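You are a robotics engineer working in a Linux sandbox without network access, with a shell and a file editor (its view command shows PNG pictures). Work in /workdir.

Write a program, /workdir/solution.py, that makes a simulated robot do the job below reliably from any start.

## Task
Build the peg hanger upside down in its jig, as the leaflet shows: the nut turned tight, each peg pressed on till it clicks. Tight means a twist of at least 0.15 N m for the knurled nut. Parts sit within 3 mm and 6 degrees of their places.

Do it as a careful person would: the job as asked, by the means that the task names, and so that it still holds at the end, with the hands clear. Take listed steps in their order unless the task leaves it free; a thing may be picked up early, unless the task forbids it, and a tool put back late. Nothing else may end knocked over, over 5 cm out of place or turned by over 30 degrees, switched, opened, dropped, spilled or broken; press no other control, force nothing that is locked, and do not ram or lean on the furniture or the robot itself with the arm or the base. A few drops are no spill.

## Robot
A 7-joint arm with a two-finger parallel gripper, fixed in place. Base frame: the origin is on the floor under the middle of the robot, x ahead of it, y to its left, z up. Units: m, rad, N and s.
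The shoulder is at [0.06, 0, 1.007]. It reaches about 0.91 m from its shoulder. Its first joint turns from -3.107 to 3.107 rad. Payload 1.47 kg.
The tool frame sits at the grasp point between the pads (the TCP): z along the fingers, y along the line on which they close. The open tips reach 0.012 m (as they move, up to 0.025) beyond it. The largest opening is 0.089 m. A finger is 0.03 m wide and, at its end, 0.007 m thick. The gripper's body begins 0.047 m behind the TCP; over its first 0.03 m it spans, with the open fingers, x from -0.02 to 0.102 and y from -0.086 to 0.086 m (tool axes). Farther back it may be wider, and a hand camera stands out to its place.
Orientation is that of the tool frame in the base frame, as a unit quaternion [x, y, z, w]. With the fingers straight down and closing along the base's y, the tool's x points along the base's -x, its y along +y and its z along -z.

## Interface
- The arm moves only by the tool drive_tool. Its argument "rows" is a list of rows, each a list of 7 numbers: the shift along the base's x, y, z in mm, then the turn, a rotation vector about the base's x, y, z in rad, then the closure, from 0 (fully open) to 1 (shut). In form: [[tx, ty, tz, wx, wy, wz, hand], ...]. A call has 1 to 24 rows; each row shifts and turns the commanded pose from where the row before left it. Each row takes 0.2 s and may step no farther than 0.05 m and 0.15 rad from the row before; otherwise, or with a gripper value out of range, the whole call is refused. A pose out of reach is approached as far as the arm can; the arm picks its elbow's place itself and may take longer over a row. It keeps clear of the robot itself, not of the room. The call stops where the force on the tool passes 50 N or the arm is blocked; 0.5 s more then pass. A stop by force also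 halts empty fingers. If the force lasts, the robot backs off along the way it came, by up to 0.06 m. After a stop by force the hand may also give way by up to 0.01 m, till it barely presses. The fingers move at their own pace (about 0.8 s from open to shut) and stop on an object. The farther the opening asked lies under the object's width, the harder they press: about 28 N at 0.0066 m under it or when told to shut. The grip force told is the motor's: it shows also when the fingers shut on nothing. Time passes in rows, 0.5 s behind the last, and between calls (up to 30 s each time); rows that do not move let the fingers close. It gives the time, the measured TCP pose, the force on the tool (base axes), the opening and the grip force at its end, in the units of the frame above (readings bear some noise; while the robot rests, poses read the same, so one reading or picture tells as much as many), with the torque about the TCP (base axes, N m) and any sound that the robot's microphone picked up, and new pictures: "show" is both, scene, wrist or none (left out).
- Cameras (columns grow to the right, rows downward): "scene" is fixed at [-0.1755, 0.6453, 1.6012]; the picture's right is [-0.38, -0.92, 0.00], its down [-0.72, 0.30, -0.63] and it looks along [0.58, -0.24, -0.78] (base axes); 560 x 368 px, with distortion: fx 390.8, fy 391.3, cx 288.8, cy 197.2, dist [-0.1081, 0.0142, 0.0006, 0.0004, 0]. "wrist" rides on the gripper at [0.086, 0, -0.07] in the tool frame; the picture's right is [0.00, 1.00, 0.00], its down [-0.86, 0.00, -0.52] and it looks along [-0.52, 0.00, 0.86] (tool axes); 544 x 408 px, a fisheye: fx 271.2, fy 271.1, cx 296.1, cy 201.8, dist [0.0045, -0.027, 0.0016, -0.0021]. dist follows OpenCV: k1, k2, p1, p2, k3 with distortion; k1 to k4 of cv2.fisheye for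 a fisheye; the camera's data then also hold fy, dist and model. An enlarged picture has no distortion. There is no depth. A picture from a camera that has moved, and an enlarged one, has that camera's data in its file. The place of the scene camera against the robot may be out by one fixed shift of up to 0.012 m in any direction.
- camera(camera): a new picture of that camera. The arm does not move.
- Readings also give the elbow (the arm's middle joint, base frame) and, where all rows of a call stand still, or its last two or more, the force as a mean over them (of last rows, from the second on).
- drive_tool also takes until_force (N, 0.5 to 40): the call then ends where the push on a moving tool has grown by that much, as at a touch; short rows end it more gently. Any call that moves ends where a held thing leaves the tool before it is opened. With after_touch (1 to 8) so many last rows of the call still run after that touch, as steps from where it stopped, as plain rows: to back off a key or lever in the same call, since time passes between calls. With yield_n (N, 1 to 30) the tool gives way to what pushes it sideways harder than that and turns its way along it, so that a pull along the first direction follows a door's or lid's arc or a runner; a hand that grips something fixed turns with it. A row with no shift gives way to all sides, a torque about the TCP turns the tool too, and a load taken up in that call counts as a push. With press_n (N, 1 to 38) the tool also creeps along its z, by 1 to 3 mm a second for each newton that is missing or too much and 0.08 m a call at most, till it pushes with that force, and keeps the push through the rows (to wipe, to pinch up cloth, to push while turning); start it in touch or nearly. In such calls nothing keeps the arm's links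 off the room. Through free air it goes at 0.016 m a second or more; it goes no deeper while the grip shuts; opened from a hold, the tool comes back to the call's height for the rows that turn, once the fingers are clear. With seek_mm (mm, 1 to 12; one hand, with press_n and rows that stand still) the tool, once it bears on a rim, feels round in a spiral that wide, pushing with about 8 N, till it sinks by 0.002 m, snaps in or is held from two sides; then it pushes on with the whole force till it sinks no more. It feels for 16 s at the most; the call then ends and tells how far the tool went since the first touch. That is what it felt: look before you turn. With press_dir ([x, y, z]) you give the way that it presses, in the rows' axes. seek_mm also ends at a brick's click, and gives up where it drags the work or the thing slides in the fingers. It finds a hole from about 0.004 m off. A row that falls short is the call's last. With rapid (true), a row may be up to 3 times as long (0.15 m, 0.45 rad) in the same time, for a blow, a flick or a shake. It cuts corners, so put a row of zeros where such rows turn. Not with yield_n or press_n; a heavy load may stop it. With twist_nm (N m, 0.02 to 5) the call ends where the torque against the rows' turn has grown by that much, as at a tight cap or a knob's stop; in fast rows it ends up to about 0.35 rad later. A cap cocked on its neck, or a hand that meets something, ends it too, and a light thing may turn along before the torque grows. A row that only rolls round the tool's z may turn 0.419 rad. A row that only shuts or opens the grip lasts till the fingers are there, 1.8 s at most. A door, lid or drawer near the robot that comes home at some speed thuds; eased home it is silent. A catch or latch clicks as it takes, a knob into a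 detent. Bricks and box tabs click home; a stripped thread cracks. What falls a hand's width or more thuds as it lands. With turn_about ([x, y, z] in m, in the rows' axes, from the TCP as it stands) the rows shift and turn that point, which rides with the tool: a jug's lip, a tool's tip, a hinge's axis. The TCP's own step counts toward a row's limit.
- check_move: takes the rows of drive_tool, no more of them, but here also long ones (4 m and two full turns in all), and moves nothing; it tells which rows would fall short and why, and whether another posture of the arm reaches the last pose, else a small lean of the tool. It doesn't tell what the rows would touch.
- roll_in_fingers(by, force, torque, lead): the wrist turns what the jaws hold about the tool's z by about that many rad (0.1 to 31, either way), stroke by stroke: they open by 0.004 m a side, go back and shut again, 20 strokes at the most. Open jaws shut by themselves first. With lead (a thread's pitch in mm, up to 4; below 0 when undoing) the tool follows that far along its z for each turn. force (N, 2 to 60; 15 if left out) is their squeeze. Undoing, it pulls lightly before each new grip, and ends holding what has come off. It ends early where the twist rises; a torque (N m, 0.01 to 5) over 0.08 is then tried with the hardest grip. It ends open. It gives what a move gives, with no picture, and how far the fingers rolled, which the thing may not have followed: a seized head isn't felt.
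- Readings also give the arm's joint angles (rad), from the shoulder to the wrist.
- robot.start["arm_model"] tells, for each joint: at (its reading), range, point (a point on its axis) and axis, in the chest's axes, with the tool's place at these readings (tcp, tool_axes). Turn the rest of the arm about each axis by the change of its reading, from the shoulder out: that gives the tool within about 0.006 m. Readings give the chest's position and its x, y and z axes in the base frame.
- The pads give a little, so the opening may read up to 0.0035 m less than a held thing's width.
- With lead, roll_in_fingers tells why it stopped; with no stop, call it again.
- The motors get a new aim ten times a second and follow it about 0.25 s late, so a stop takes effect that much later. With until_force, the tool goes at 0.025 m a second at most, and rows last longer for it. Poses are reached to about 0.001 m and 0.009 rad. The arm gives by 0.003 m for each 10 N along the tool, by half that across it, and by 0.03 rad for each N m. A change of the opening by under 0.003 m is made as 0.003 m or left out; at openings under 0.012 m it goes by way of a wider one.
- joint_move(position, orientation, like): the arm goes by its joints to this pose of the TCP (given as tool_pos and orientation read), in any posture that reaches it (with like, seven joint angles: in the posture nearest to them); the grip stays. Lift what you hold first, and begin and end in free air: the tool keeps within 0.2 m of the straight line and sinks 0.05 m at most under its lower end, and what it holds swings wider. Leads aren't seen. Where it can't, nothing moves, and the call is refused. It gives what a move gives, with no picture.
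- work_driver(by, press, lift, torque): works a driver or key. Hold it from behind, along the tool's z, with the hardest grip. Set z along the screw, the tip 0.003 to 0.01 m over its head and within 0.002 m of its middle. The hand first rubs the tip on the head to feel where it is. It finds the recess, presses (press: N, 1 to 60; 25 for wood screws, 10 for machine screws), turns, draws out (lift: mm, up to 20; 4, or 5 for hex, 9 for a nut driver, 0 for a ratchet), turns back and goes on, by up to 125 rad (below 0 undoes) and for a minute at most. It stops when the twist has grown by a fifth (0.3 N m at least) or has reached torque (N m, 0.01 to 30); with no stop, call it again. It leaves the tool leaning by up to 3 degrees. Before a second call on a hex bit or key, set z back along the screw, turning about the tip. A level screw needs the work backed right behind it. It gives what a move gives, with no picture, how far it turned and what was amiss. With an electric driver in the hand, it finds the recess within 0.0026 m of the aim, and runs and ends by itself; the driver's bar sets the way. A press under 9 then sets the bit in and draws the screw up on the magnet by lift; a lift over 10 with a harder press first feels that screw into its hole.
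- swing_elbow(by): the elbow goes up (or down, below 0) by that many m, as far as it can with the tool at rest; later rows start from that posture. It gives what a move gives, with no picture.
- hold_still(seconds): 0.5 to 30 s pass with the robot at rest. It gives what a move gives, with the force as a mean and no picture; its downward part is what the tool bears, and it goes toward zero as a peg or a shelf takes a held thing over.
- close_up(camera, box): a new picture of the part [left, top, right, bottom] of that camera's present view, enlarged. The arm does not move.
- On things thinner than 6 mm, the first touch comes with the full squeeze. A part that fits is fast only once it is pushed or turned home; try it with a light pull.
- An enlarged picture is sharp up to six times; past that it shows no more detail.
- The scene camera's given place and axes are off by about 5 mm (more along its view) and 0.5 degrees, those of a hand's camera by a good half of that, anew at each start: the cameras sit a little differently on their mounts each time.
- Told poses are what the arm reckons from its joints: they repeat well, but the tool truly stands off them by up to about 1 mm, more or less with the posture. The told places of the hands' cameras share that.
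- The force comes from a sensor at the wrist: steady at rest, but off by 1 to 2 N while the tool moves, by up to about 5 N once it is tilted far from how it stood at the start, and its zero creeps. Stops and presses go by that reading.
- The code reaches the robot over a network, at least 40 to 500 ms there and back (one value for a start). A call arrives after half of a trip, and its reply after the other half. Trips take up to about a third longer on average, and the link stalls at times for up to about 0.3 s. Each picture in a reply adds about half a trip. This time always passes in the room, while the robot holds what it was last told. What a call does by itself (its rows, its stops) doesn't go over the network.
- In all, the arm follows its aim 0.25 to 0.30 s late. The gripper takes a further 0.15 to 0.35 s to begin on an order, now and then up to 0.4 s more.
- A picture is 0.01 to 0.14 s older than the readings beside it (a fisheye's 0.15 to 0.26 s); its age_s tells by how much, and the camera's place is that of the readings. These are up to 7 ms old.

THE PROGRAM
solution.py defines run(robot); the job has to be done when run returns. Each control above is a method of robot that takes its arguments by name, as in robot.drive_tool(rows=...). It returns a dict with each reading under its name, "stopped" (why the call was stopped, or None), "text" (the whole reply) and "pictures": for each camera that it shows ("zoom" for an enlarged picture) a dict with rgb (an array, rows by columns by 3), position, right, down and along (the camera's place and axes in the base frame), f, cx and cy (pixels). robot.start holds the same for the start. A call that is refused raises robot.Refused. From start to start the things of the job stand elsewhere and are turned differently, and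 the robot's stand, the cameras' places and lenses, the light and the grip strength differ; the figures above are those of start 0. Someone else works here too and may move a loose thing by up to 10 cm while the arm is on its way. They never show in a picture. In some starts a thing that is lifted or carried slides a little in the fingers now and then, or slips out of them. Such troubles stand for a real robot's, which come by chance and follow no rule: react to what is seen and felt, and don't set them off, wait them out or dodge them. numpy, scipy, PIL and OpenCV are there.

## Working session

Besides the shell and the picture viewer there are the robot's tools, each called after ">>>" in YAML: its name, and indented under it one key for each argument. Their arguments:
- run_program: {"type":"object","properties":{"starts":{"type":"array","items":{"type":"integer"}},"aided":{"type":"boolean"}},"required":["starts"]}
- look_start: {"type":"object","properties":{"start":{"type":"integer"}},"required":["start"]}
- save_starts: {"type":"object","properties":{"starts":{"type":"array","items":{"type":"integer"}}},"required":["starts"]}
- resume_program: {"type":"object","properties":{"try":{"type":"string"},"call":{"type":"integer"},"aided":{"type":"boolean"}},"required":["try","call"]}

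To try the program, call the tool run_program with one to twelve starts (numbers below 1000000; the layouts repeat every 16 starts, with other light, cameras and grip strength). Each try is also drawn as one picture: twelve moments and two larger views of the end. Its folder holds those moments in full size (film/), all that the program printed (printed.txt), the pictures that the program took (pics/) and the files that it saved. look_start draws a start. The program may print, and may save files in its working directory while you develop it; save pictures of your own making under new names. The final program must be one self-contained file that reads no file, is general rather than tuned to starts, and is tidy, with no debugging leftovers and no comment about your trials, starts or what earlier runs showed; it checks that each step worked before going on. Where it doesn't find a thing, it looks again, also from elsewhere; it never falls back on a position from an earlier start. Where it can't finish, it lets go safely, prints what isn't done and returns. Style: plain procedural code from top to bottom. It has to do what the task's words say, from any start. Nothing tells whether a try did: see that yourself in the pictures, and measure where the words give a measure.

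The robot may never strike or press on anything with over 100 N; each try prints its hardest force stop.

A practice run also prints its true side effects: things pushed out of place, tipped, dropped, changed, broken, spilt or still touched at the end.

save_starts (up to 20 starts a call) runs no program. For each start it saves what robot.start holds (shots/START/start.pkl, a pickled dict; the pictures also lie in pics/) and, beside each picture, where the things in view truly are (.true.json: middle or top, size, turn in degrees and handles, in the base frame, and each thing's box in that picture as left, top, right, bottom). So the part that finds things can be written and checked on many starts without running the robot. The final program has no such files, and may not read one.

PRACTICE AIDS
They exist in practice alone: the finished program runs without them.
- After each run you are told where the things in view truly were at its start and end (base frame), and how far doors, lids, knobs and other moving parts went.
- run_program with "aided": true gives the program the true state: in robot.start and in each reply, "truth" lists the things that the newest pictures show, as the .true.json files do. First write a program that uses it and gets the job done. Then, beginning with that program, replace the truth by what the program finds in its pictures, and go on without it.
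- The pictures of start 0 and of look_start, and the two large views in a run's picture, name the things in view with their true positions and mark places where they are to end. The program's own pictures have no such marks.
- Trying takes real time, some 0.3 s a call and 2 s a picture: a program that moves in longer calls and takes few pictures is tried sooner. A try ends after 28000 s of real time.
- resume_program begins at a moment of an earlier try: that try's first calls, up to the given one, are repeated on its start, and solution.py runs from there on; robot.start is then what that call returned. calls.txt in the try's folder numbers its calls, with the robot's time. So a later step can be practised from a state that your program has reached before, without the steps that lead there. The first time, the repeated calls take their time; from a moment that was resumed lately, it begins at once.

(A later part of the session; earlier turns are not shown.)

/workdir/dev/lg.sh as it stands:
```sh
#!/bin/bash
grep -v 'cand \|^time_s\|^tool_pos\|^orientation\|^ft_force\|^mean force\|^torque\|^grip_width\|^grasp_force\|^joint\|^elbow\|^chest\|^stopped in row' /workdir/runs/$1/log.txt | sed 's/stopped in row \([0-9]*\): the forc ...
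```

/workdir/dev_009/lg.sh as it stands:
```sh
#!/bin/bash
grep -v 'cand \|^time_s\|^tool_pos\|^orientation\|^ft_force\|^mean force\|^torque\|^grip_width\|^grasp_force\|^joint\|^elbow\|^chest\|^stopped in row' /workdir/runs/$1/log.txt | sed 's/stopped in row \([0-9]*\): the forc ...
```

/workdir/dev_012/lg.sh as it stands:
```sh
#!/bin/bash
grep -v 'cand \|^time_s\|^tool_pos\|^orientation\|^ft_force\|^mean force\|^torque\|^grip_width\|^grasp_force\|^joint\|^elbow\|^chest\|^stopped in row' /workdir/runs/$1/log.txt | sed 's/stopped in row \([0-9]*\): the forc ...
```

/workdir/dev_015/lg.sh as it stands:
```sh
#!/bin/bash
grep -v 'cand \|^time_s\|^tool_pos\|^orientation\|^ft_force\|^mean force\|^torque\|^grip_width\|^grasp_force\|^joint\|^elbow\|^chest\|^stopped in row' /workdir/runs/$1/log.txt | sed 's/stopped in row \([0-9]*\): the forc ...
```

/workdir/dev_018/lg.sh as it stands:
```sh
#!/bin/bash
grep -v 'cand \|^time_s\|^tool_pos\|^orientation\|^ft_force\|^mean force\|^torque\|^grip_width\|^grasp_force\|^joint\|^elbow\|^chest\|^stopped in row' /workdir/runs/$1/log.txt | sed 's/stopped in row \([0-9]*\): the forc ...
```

View /workdir/runs/018_start70/film.png

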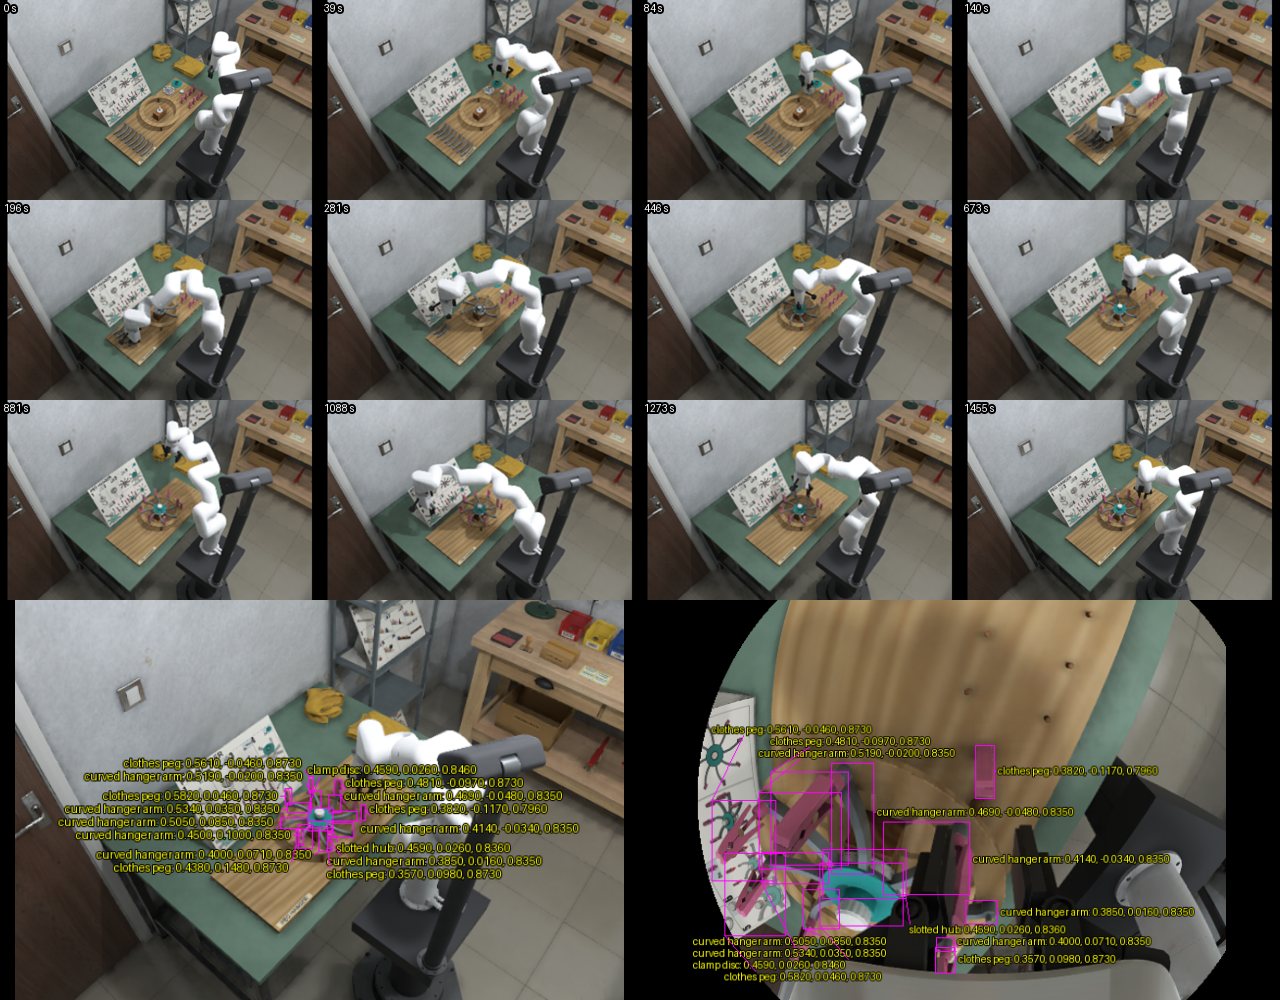

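```bash
cd /workdir; dev/lg.sh 018_start65 300 | sed -n 8,50p; sed -n 250,262p runs/018_start70/log.txt | cut -c1-220;  sed -n 272,285p runs/018_start70/log.txt | cut -c1-220; sed -n 226,238p runs/018_start72/log.txt | cut -c1-220
```

```text
[ 24.4|v6] == finding the parts 0
[ 31.8|v7] survey [('hub', 713.0, 222.0, 45), ('disc', 782.0, 153.0, 0), ('nut', 689.0, 127.0, -3), ('peg', 691.0, 33.0, 137), ('peg', 642.0, -17.0, 136), ('peg', 606.0, 18.0, 134), ('peg', 656.0, 68.0, 130), ('peg', 571.0, 54.0, 132), ('peg', 535.0, 89.0, 137), ('peg', 584.0, 138.0, 138), ('peg', 6
[ 45.5|v8] survey [('arm', 388.0, 581.0, -43), ('arm', 289.0, 482.0, -43), ('arm', 314.0, 507.0, -43), ('arm', 363.0, 557.0, -43), ('arm', 265.0, 457.0, -43), ('arm', 216.0, 408.0, -43), ('arm', 339.0, 532.0, -43), ('arm', 240.0, 432.0, -43)]
[ 45.5|v8] == hub 0
[ 52.6|v9] close look hub 0.0 -0.04 [-4.54 5.21 0.01 0. 0. 64.65]
[ 52.6|v9] !! hub the hub is not where it was
[ 52.6|v9] == hub 1
[ 58.9|v10] survey [('hub', 645.0, 246.0, 43), ('disc', 783.0, 153.0, 0), ('nut', 690.0, 127.0, 3), ('peg', 656.0, 67.0, 136), ('peg', 585.0, 138.0, 133), ('peg', 620.0, 103.0, 133)]
[ 64.0|v11] close look hub 0.77 1.0 [ 0.72 1.35 -0.61 -0.02 0. 0.04]
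[ 64.0|v11] grip hub room 12.8 lean 0.0 True 26.0 [ 0. 0. 17.5]
[ 69.5|v11] gripped 25.6 28.5 [0.2 0.2 0.1]
[ 72.0|v12] hold 0.24 [ -0.12 -0.03 -10.16 0.01 1.72 -0.36] slid 0.84 [-2.02 -0.79 0.54 0.07 29.14 0.58] opening 25.6
[ 72.0|v12] !! hub the hub has slid too far in the fingers
[ 72.0|v12] == hub 2
[ 72.0|v12] places -133.59 -133.59
[ 93.1|v12] put aside hub [210. 50. 8.] [ 0.34 -0.81 0.37 0.03 -0.4 0.24] tilt 0.0 gap 10.87 roll -1.43 [0.426, 0.967, -0.494, 1.187, 0.904, 1.381, 0.894] [ 0.4 -0.5 0.5]
[ 101.6|v12] REPLY ['heard: thud'] [0.5, 0.1, 0.1]
[ 102.6|v13] survey [('disc', 783.0, 153.0, 0), ('nut', 690.0, 127.0, -1), ('peg', 571.0, 52.0, 134), ('peg', 692.0, 32.0, 137), ('peg', 656.0, 67.0, 136), ('peg', 535.0, 88.0, 132), ('peg', 621.0, 103.0, 135), ('peg', 585.0, 138.0, 134)]
[ 102.6|v13] spots [(185.0, 14.0, 6933)]
[ 119.1|v16] STRAY hub [628.0, 190.0, 787.0] 0.77 (array([182.28, 15.4 , 27.36]), array([ 0.1 , 0.55, -0.83]))
[ 135.2|v16] REPLY ['stopped in row 16: the arm was blocked; the commanded pose is now the measured one'] [1.0, -0.9, -1.7]
[ 135.2|v16] MISS [ 49.6 14.67 162.47] stopped in row 16: the arm was blocked; the commanded pose is now the measured one
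[ 135.2|v16] !! hub the arm did not get there (stopped in row 16: the arm was blocked; the commanded pose is now the measured one)
[ 135.2|v16] == hub 3
[ 145.2|v17] survey [('nut', 690.0, 127.0, 0), ('peg', 656.0, 67.0, 137), ('peg', 607.0, 17.0, 137), ('peg', 620.0, 103.0, 134), ('peg', 571.0, 53.0, 134), ('peg', 535.0, 88.0, 133), ('peg', 585.0, 138.0, 135)]
[ 145.2|v17] spots [(185.0, 15.0, 7721)]
[ 160.0|v20] STRAY hub [629.0, 191.0, 787.0] 0.85 (array([181.65, 15.21, 28.46]), array([ 0.47, 0.33, -0.82]))
[ 172.9|v20] REPLY ['stopped in row 18: the arm was blocked; the commanded pose is now the measured one'] [0.3, -0.8, -1.8]
[ 172.9|v20] MISS [ 49.8 16.48 160.28] stopped in row 18: the arm was blocked; the commanded pose is now the measured one
[ 172.9|v20] !! hub the arm did not get there (stopped in row 18: the arm was blocked; the commanded pose is now the measured one)
[ 172.9|v20] == hub 4
[ 177.2|v20] UNTANGLED [0.393, -0.202, -0.023, 2.039, -0.005, 1.306, 0.005] [-0.35 -0.03 0.17]
[ 180.6|v21] survey [('nut', 690.0, 128.0, 1), ('peg', 656.0, 68.0, 137), ('peg', 607.0, 18.0, 138), ('peg', 572.0, 53.0, 136), ('peg', 536.0, 89.0, 133), ('peg', 620.0, 104.0, 134), ('peg', 585.0, 139.0, 133)]
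[ 180.6|v21] spots [(185.0, 15.0, 7757)]
[ 195.1|v24] STRAY hub [629.0, 191.0, 787.0] 0.77 (array([182.11, 15.51, 26.69]), array([-0.08, -0.56, -0.83]))
[ 212.8|v25] survey [('disc', 782.0, 153.0, 0), ('nut', 689.0, 127.0, 1), ('peg', 691.0, 33.0, 137), ('peg', 642.0, -17.0, 136), ('peg', 656.0, 68.0, 132), ('peg', 606.0, 18.0, 134), ('peg', 535.0, 88.0, 137), ('peg', 570.0, 53.0, 133), ('peg', 584.0, 138.0, 137), ('peg', 619.0, 103.0, 139)]
[ 212.8|v25] spots [(183.0, 15.0, 5839)]
[ 229.4|v28] STRAY hub [627.0, 192.0, 787.0] 0.68 (array([181.96, 15.29, 27.7 ]), array([ 0.58, 0.01, -0.82]))
[ 245.1|v29] survey [('arm', 389.0, 581.0, -43), ('arm', 315.0, 506.0, -43), ('arm', 290.0, 481.0, -43), ('arm', 364.0, 556.0, -43), ('arm', 217.0, 407.0, -43), ('arm', 266.0, 456.0, -43), ('arm', 241.0, 432.0, -43), ('arm', 340.0, 531.0, -43)]
[ 245.1|v29] spots [(-330.0, -124.0, 685), (-287.0, -125.0, 491)]
[ 258.8|v32] STRAY hub [191.0, 416.0, 787.0] 0.33 (array([-310.53, -144.54, 99.33]), array([ 0.04, -0.88, 0.48]))
[ 275.6|v35] STRAY hub [160.0, 447.0, 787.0] 0.35 (array([-295.27, -127.6 , 20.06]), array([ 0.66, -0.59, -0.46]))
[ 292.5|v36] survey []
[ 701.6|v57]    line_up miss [-0.63 -0.16 -0.  ]
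[ 702.8|v57]    line_up miss [-0.45 -0.34  0.  ]
[ 704.9|v57]    press [ 0.16 -0.44  8.37] [ 0.  -0.3  1.6] [-0.54 -0.11  0.  ] False [-0.03, 0.06, 0.01]
[ 706.0|v57]    press [ 0.27 -0.4   7.77] [ 1.4 -0.6  4.2] [-0.89 -0.67 -1.9 ] False [-0.05, 0.03, 0.01]
[ 707.2|v57]    press [ 0.24 -0.4   6.87] [-0.2  0.5  7.3] [-1.05 -0.93 -3.5 ] False [-0.01, 0.05, 0.01]
[ 708.4|v57]    press [ 0.14 -0.38  6.47] [ 0.2 -0.2 10.7] [-1.57 -0.91 -5.6 ] False [-0.05, 0.06, 0.0]
[ 709.6|v57]    press [ 0.15 -0.36  6.07] [-0.9 -0.6 13.9] [-2.05 -1.34 -7.7 ] False [-0.07, 0.1, 0.0]
[ 710.8|v57]    press [ 0.12 -0.54  4.88] [-1.1  0.  16.3] [-3.02 -1.61 -9.  ] False [-0.07, 0.1, 0.0]
[ 712.0|v57]    press [ 0.02 -0.62  4.38] [-1.2  0.6 18.5] [ -3.96  -1.76 -11.  ] False [-0.01, 0.09, 0.01]
[ 713.4|v57]   REPLY ['heard: snap', 'stopped in row 1: the force on the tool passed its limit at 50 N (the readings are from after the stop); the commanded pose is now the measured one'] [-0.6, 0.2, 1.4]
[ 713.4|v57]    press [-0.33  0.76  0.58] [-0.7 -0.2  1.5] [0. 0. 0.] True [-0.05, 0.14, -0.01]
[ 714.6|v57]    press [-0.23  0.2   0.58] [0.1 0.6 3.8] [-1.2  -0.33 -2.5 ] True [-0.06, 0.13, 0.0]
[ 715.8|v57]    press [-0.12  0.12  0.58] [-1.2 -1.1  9.2] [-1.81 -0.57 -5.  ] True [-0.13, 0.18, -0.01]
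[ 741.7|v60]    line_up miss [-0.96 -0.07  0.  ]
[ 742.9|v60]    line_up miss [ 0.64 -0.37  0.  ]
[ 745.1|v60]    press [-0.22 -0.3   8.  ] [-0.1  0.   1.7] [-0.39 -0.29  0.  ] False [-0.01, 0.1, 0.0]
[ 746.3|v60]    press [-0.29 -0.05  7.4 ] [0.8 0.2 4.4] [-1.   -0.14 -1.9 ] False [-0.02, 0.01, 0.0]
[ 747.5|v60]    press [-0.25 -0.26  6.29] [-0.7 -0.8  6.6] [-1.51 -0.01 -3.3 ] False [-0.1, 0.11, 0.0]
[ 748.6|v60]    press [-0.48 -0.03  5.8 ] [-1.4  0.4 11.2] [-2.53 -0.03 -5.3 ] False [-0.02, 0.17, 0.0]
[ 749.8|v60]    press [-0.12 -0.04  5.6 ] [ 0.4 -0.7 14.2] [-3.1   0.37 -7.6 ] False [-0.05, 0.08, 0.0]
[ 751.0|v60]    press [-0.26  0.09  4.5 ] [-0.5 -0.4 16.5] [-3.85  0.28 -9.  ] False [-0.02, 0.09, 0.0]
[ 752.1|v60]    press [-0.28  0.12  3.8 ] [-1.5  1.  21.3] [ -4.5   0.4 -10.8] False [0.04, 0.14, 0.01]
[ 753.3|v60]    press [-0.39  0.26  3.51] [-0.6  1.3 23.1] [ -5.61   0.91 -13.  ] False [0.08, 0.06, 0.01]
[ 754.6|v60]   REPLY ['heard: snap', 'stopped in row 1: the force on the tool passed its limit at 50 N (the readings are from after the stop); the commanded pose is now the measured one'] [-0.7, -0.3, 1.2]
[ 754.6|v60]    press [-0.1  -0.47  0.2 ] [-0.9 -0.4  1.3] [0. 0. 0.] True [-0.02, 0.15, 0.05]
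[ 755.9|v60]    press [-0.06 -0.28  0.1 ] [0.2 0.5 6.1] [-0.5   0.02 -2.4 ] True [-0.01, 0.14, 0.0]
[ 757.0|v60]    unloaded [-0.06 -0.37  0.2 ] [ 0.6 -0.1  0.8] [-0.1  0.  -0.1] True
[ 635.8|v52]    line_up miss [-0.38 -0.27 -0.  ]
[ 637.8|v52]    press [0.05 0.38 8.62] [-0.2  0.1  1.4] [-0.31  0.22  0.  ] False [0.04, 0.08, 0.0]
[ 639.1|v52]    press [0.02 0.34 7.92] [0.7 0.  4.1] [-0.76  0.31 -1.8 ] False [0.07, 0.0, -0.01]
[ 640.1|v52]    press [0.32 0.3  7.42] [-0.2  0.4  6.3] [-1.    0.76 -3.8 ] False [0.07, 0.04, -0.01]
[ 641.2|v52]    press [0.2  0.29 6.92] [-0.1 -0.3  9.4] [-1.65  0.85 -5.8 ] False [0.0, 0.07, -0.01]
[ 642.3|v52]    press [0.11 0.28 6.82] [-0.4  0.7 12.3] [-2.27  0.9  -8.2 ] False [0.07, 0.05, 0.0]
[ 643.3|v52]    press [0.01 0.36 6.52] [-0.6 -0.1 15.7] [ -2.99   1.2  -10.4 ] False [0.05, 0.08, -0.01]
[ 644.4|v52]    press [0.08 0.62 4.93] [-1.3 -0.8 18.9] [ -3.89   1.12 -11.3 ] False [0.01, 0.12, -0.01]
[ 645.5|v52]    press [0.09 0.6  4.53] [-1.3  0.2 21.6] [ -4.92   1.09 -13.4 ] False [0.07, 0.1, 0.0]
[ 646.7|v52]    press [0.07 0.55 4.43] [-0.2  0.5 24.2] [ -5.66   1.32 -15.8 ] False [0.06, 0.03, 0.0]
[ 648.0|v52]   REPLY ['heard: snap', 'stopped in row 1: the force on the tool passed its limit at 50 N (the readings are from after the stop); the commanded pose is now the measured one'] [-0.7, -0.2, 1.0]
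[ 648.0|v52]    press [-0.12  0.02  0.93] [-1.   0.1  1.3] [0. 0. 0.] True [0.08, 0.12, 0.04]
[ 649.0|v52]    press [-0.13 -0.03  0.93] [0.3 0.2 4.8] [-0.63  0.19 -2.5 ] True [0.1, 0.09, -0.01]
```

```bash
cd /workdir; for r in runs/01[28]_*; do echo "$r: $(grep -v 'hanger is built' $r/printed.txt | head -5 | tr '\n' ';' | cut -c1-260)"; done; cat runs/018_start65/calls.txt | sed -n 20,60p | cut -c1-200
```

```text
runs/012_start52: 
runs/012_start53: 
runs/012_start54: 
runs/012_start55: 
runs/012_start56: 
runs/012_start57: peg 8: the peg slipped out of the fingers;
runs/012_start58: 
runs/012_start59: 
runs/012_start60: 
runs/012_start61: arm 6: the arm is not to be seen at its place;arm 6: the arm did not go down;arm 6: the arm did not go down;arm 6: the arm did not go down;arm 6: the arm did not go down;
runs/012_start62: 
runs/012_start63: arm 7: the arm did not go down;arm 8: the arm slipped out of the fingers;Stopped, as no loose arm is to be found. Not done: arm 8, clamp disc, nut, peg 5, peg 4, peg 6, peg 3, peg 7, peg 2, peg 8, peg 1.;
runs/018_start64: 
runs/018_start65: hub: the hub is not where it was;hub: the hub has slid too far in the fingers;hub: the arm did not get there (stopped in row 16: the arm was blocked; the commanded pose is now the measured one);hub: the arm did not get there (stopped in row 18: the arm was blo
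runs/018_start66: 
runs/018_start67: 
runs/018_start68: 
runs/018_start69: hub: the hub is not where it was;
runs/018_start70: hub: the hub slipped out of the fingers;peg 8: the peg slipped out of the fingers;peg 1: the fingers met something on the way to the peg;peg 1: the fingers met something on the way to the peg;peg 1: the fingers met something on the way to the peg;
runs/018_start71: 
runs/018_start72: 
runs/018_start73: 
runs/018_start74: 
runs/018_start75: 
20 45.5 s close_up
21 52.6 s drive_tool
22 52.7 s close_up
23 53.4 s camera
24 54.6 s drive_tool
25 58.9 s drive_tool
26 58.9 s close_up
27 64.0 s drive_tool
28 64.1 s close_up
29 66.0 s drive_tool
30 67.6 s drive_tool
31 69.5 s drive_tool
32 72.0 s drive_tool
33 72.0 s close_up
34 73.2 s camera
35 89.0 s drive_tool
36 93.1 s drive_tool
37 94.9 s drive_tool
38 98.2 s drive_tool
39 99.4 s drive_tool
40 101.6 s drive_tool
41 102.6 s swing_elbow
42 102.7 s close_up
43 111.6 s drive_tool
44 111.7 s close_up
45 115.3 s drive_tool
46 115.4 s close_up
47 119.1 s drive_tool
48 119.1 s close_up
49 135.2 s drive_tool
50 135.2 s camera
51 136.1 s drive_tool
52 141.5 s drive_tool
53 144.1 s drive_tool
54 145.2 s swing_elbow
55 145.2 s close_up
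56 152.6 s drive_tool
57 152.6 s close_up
58 156.3 s drive_tool
59 156.3 s close_up
60 160.0 s drive_tool
```

```bash
cd /workdir; python3 dev/rv.py 018_start65 3 f 11 12 13 14 15 16; ls runs/018_start65/pics | head -60; ls runs/018_start65/film
```

```text
000_scene.json
000_scene.png
000_wrist.json
000_wrist.png
003_zoom.json
003_zoom.png
006_zoom.json
006_zoom.png
009_zoom.json
009_zoom.png
011_zoom.json
011_zoom.png
014_zoom.json
014_zoom.png
016_zoom.json
016_zoom.png
021_zoom.json
021_zoom.png
026_zoom.json
026_zoom.png
029_zoom.json
029_zoom.png
030_wrist.json
030_wrist.png
034_zoom.json
034_zoom.png
037_zoom.json
037_zoom.png
043_zoom.json
043_zoom.png
044_wrist.json
044_wrist.png
055_zoom.json
055_zoom.png
058_zoom.json
058_zoom.png
060_zoom.json
060_zoom.png
063_zoom.json
063_zoom.png
066_wrist.json
066_wrist.png
072_zoom.json
072_zoom.png
075_zoom.json
075_zoom.png
077_zoom.json
077_zoom.png
079_zoom.json
079_zoom.png
082_wrist.json
082_wrist.png
087_zoom.json
087_zoom.png
090_zoom.json
090_zoom.png
092_zoom.json
092_zoom.png
094_zoom.json
094_zoom.png
00_0s.png
01_21s.png
02_53s.png
03_70s.png
04_112s.png
05_144s.png
06_205s.png
07_255s.png
08_328s.png
09_389s.png
10_490s.png
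11_561s.png
```

View /workdir/pics/a.png

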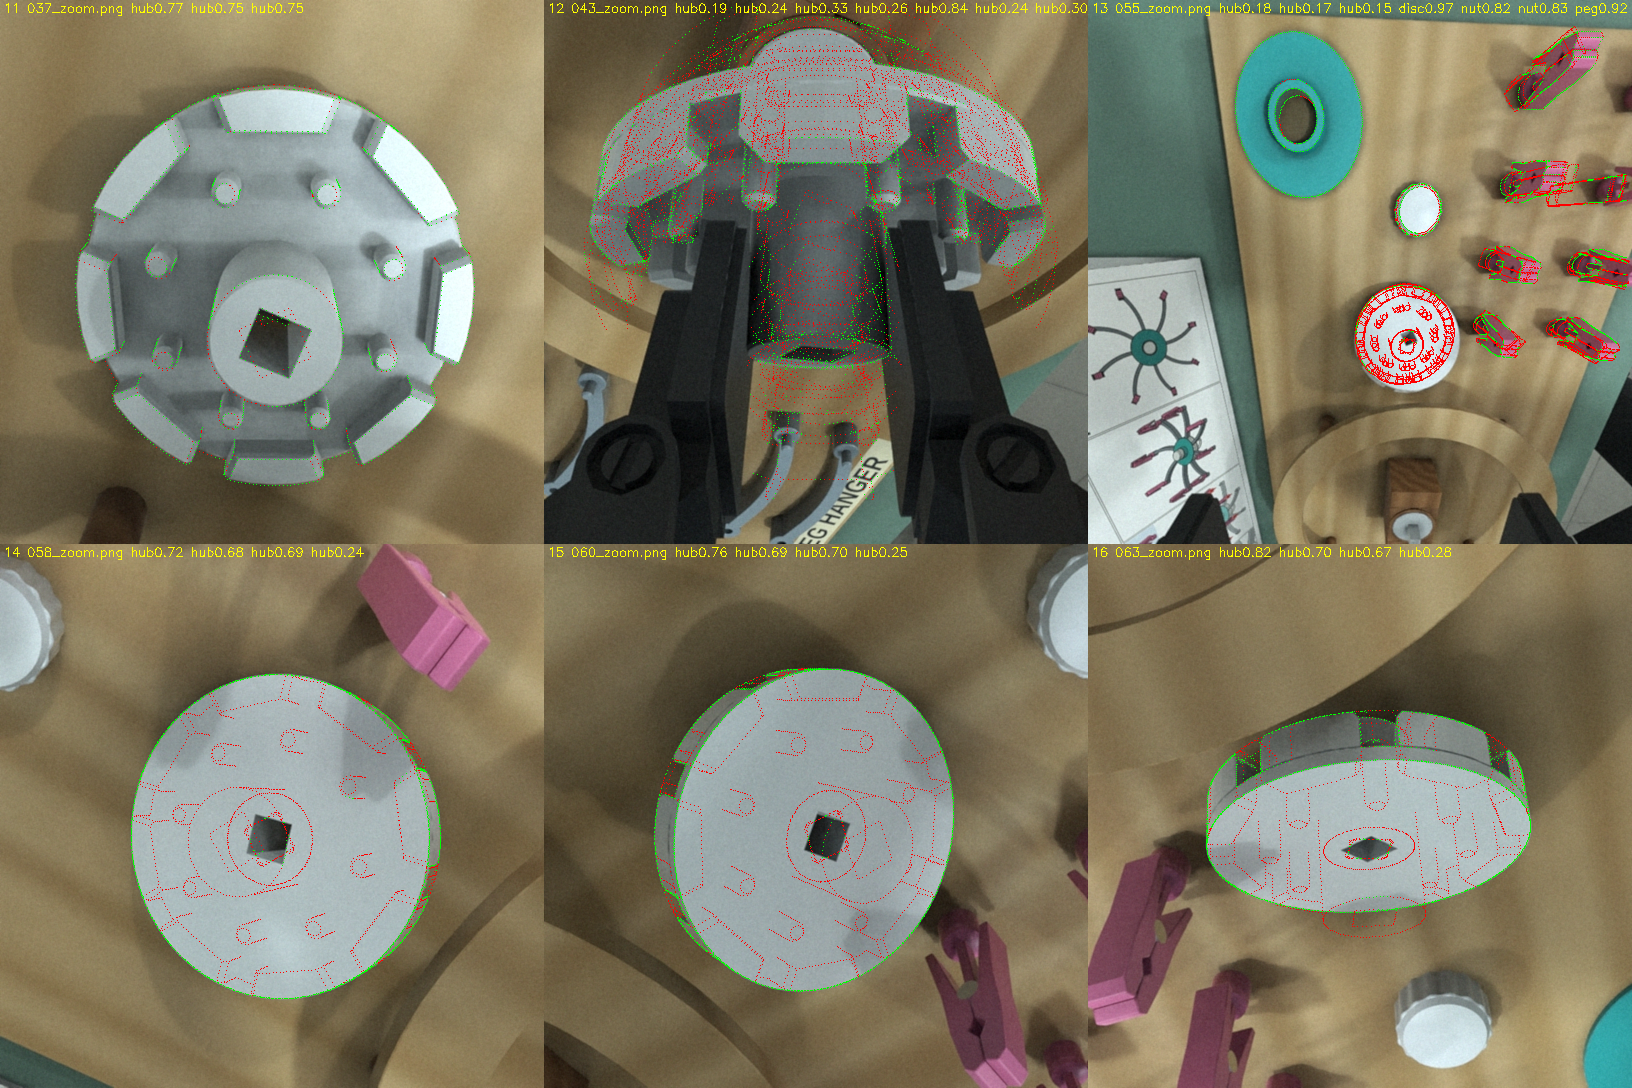

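```bash
cd /workdir; for r in runs/00[89]_* runs/01[0-28]_*; do f=$r/log.txt; [ -f $f ] || f=$r/printed.txt; n=$(grep -c 'gripped' $f); s=$(grep -B3 'slipped out\|slid too' $f | grep 'gripped\|slipped\|slid too' | cut -c1-90 | tr '\n' ';'); echo "$r grips=$n $s" | cut -c1-330; done
```

```text
runs/008_start0 grips=2 
runs/008_start5 grips=2 
runs/008_start6 grips=1 
runs/009_start0 grips=18 
runs/009_start3 grips=11 
runs/009_start5 grips=19 
runs/009_start6 grips=20 [ 537.1|v48]    gripped 12.0 27.6 [-0.3  0.2  0.2];[ 539.3|v48] !! peg a part slipped out of the fingers;
runs/010_start17 grips=19 [ 752.3|v64]    gripped 11.9 27.6 [ 0.3 -0.1  0.3];[ 754.8|v64] !! peg 8 the peg slipped out of the fingers;
runs/010_start18 grips=18 
runs/010_start19 grips=20 [ 604.9|v57]    gripped 12.0 27.8 [-0.7 -0.2  0.3];[ 607.9|v57] !! peg 6 the peg slipped out of the fingers;
runs/010_start20 grips=19 
runs/010_start23 grips=19 
runs/010_start24 grips=19 
runs/010_start25 grips=17 
runs/010_start26 grips=19 
runs/010_start27 grips=19 
runs/010_start28 grips=19 
runs/010_start29 grips=19 
runs/010_start30 grips=19 
runs/011_start32 grips=11 [ 256.1|v30]    gripped 12.0 28.6 [-0.2  0.   0.2];[ 258.6|v30] !! drop the peg slipped out of the fingers;
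runs/011_start33 grips=16 [  63.0|v9]    gripped 25.5 27.7 [ 0.  -0.1 -0.1];[  64.9|v9] !! hub the hub slipped out of the fingers;
runs/011_start34 grips=10 
runs/011_start35 grips=15 
runs/011_start36 grips=10 
runs/011_start37 grips=12 
runs/011_start39 grips=15 
runs/011_start41 grips=14 
runs/011_start42 grips=17 
runs/011_start44 grips=16 
runs/011_start45 grips=8 
runs/011_start46 grips=8 
runs/012_start52 grips=19 
runs/012_start53 grips=19 
runs/012_start54 grips=19 
runs/012_start55 grips=19 
runs/012_start56 grips=19 
runs/012_start57 grips=20 [ 626.4|v60]    gripped 11.8 27.9 [ 0.5 -0.8 -0.5];[ 628.5|v60] !! peg 8 the peg slipped out of the fingers;
runs/012_start58 grips=19 
runs/012_start59 grips=19 
runs/012_start60 grips=19 
runs/012_start61 grips=10 
runs/012_start62 grips=19 
runs/012_start63 grips=9 [ 325.4|v34]    gripped 9.2 28.4 [-0.2  0.1 -0.3];[ 328.9|v34] !! arm 8 the arm slipped out of the fingers;
runs/018_start64 grips=19 
runs/018_start65 grips=1 [  69.5|v11]    gripped 25.6 28.5 [0.2 0.2 0.1];[  72.0|v12] !! hub the hub has slid too far in the fingers;
runs/018_start66 grips=19 
runs/018_start67 grips=19 
runs/018_start68 grips=19 
runs/018_start69 grips=19 
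runs/018_start70 grips=20 [  69.8|v9]    gripped 25.7 27.8 [0.2 0.  0.1];[  71.5|v9] !! hub the hub slipped out of the fingers;[ 774.4|v62]    gripped 12.0 28.2 [0.6 0.1 0.2];[ 777.1|v62] !! peg 8 the peg slipped out of the fingers;
runs/018_start71 grips=19 
runs/018_start72 grips=19 
runs/018_start73 grips=19 
runs/018_start74 grips=19 
runs/018_start75 grips=19 
```

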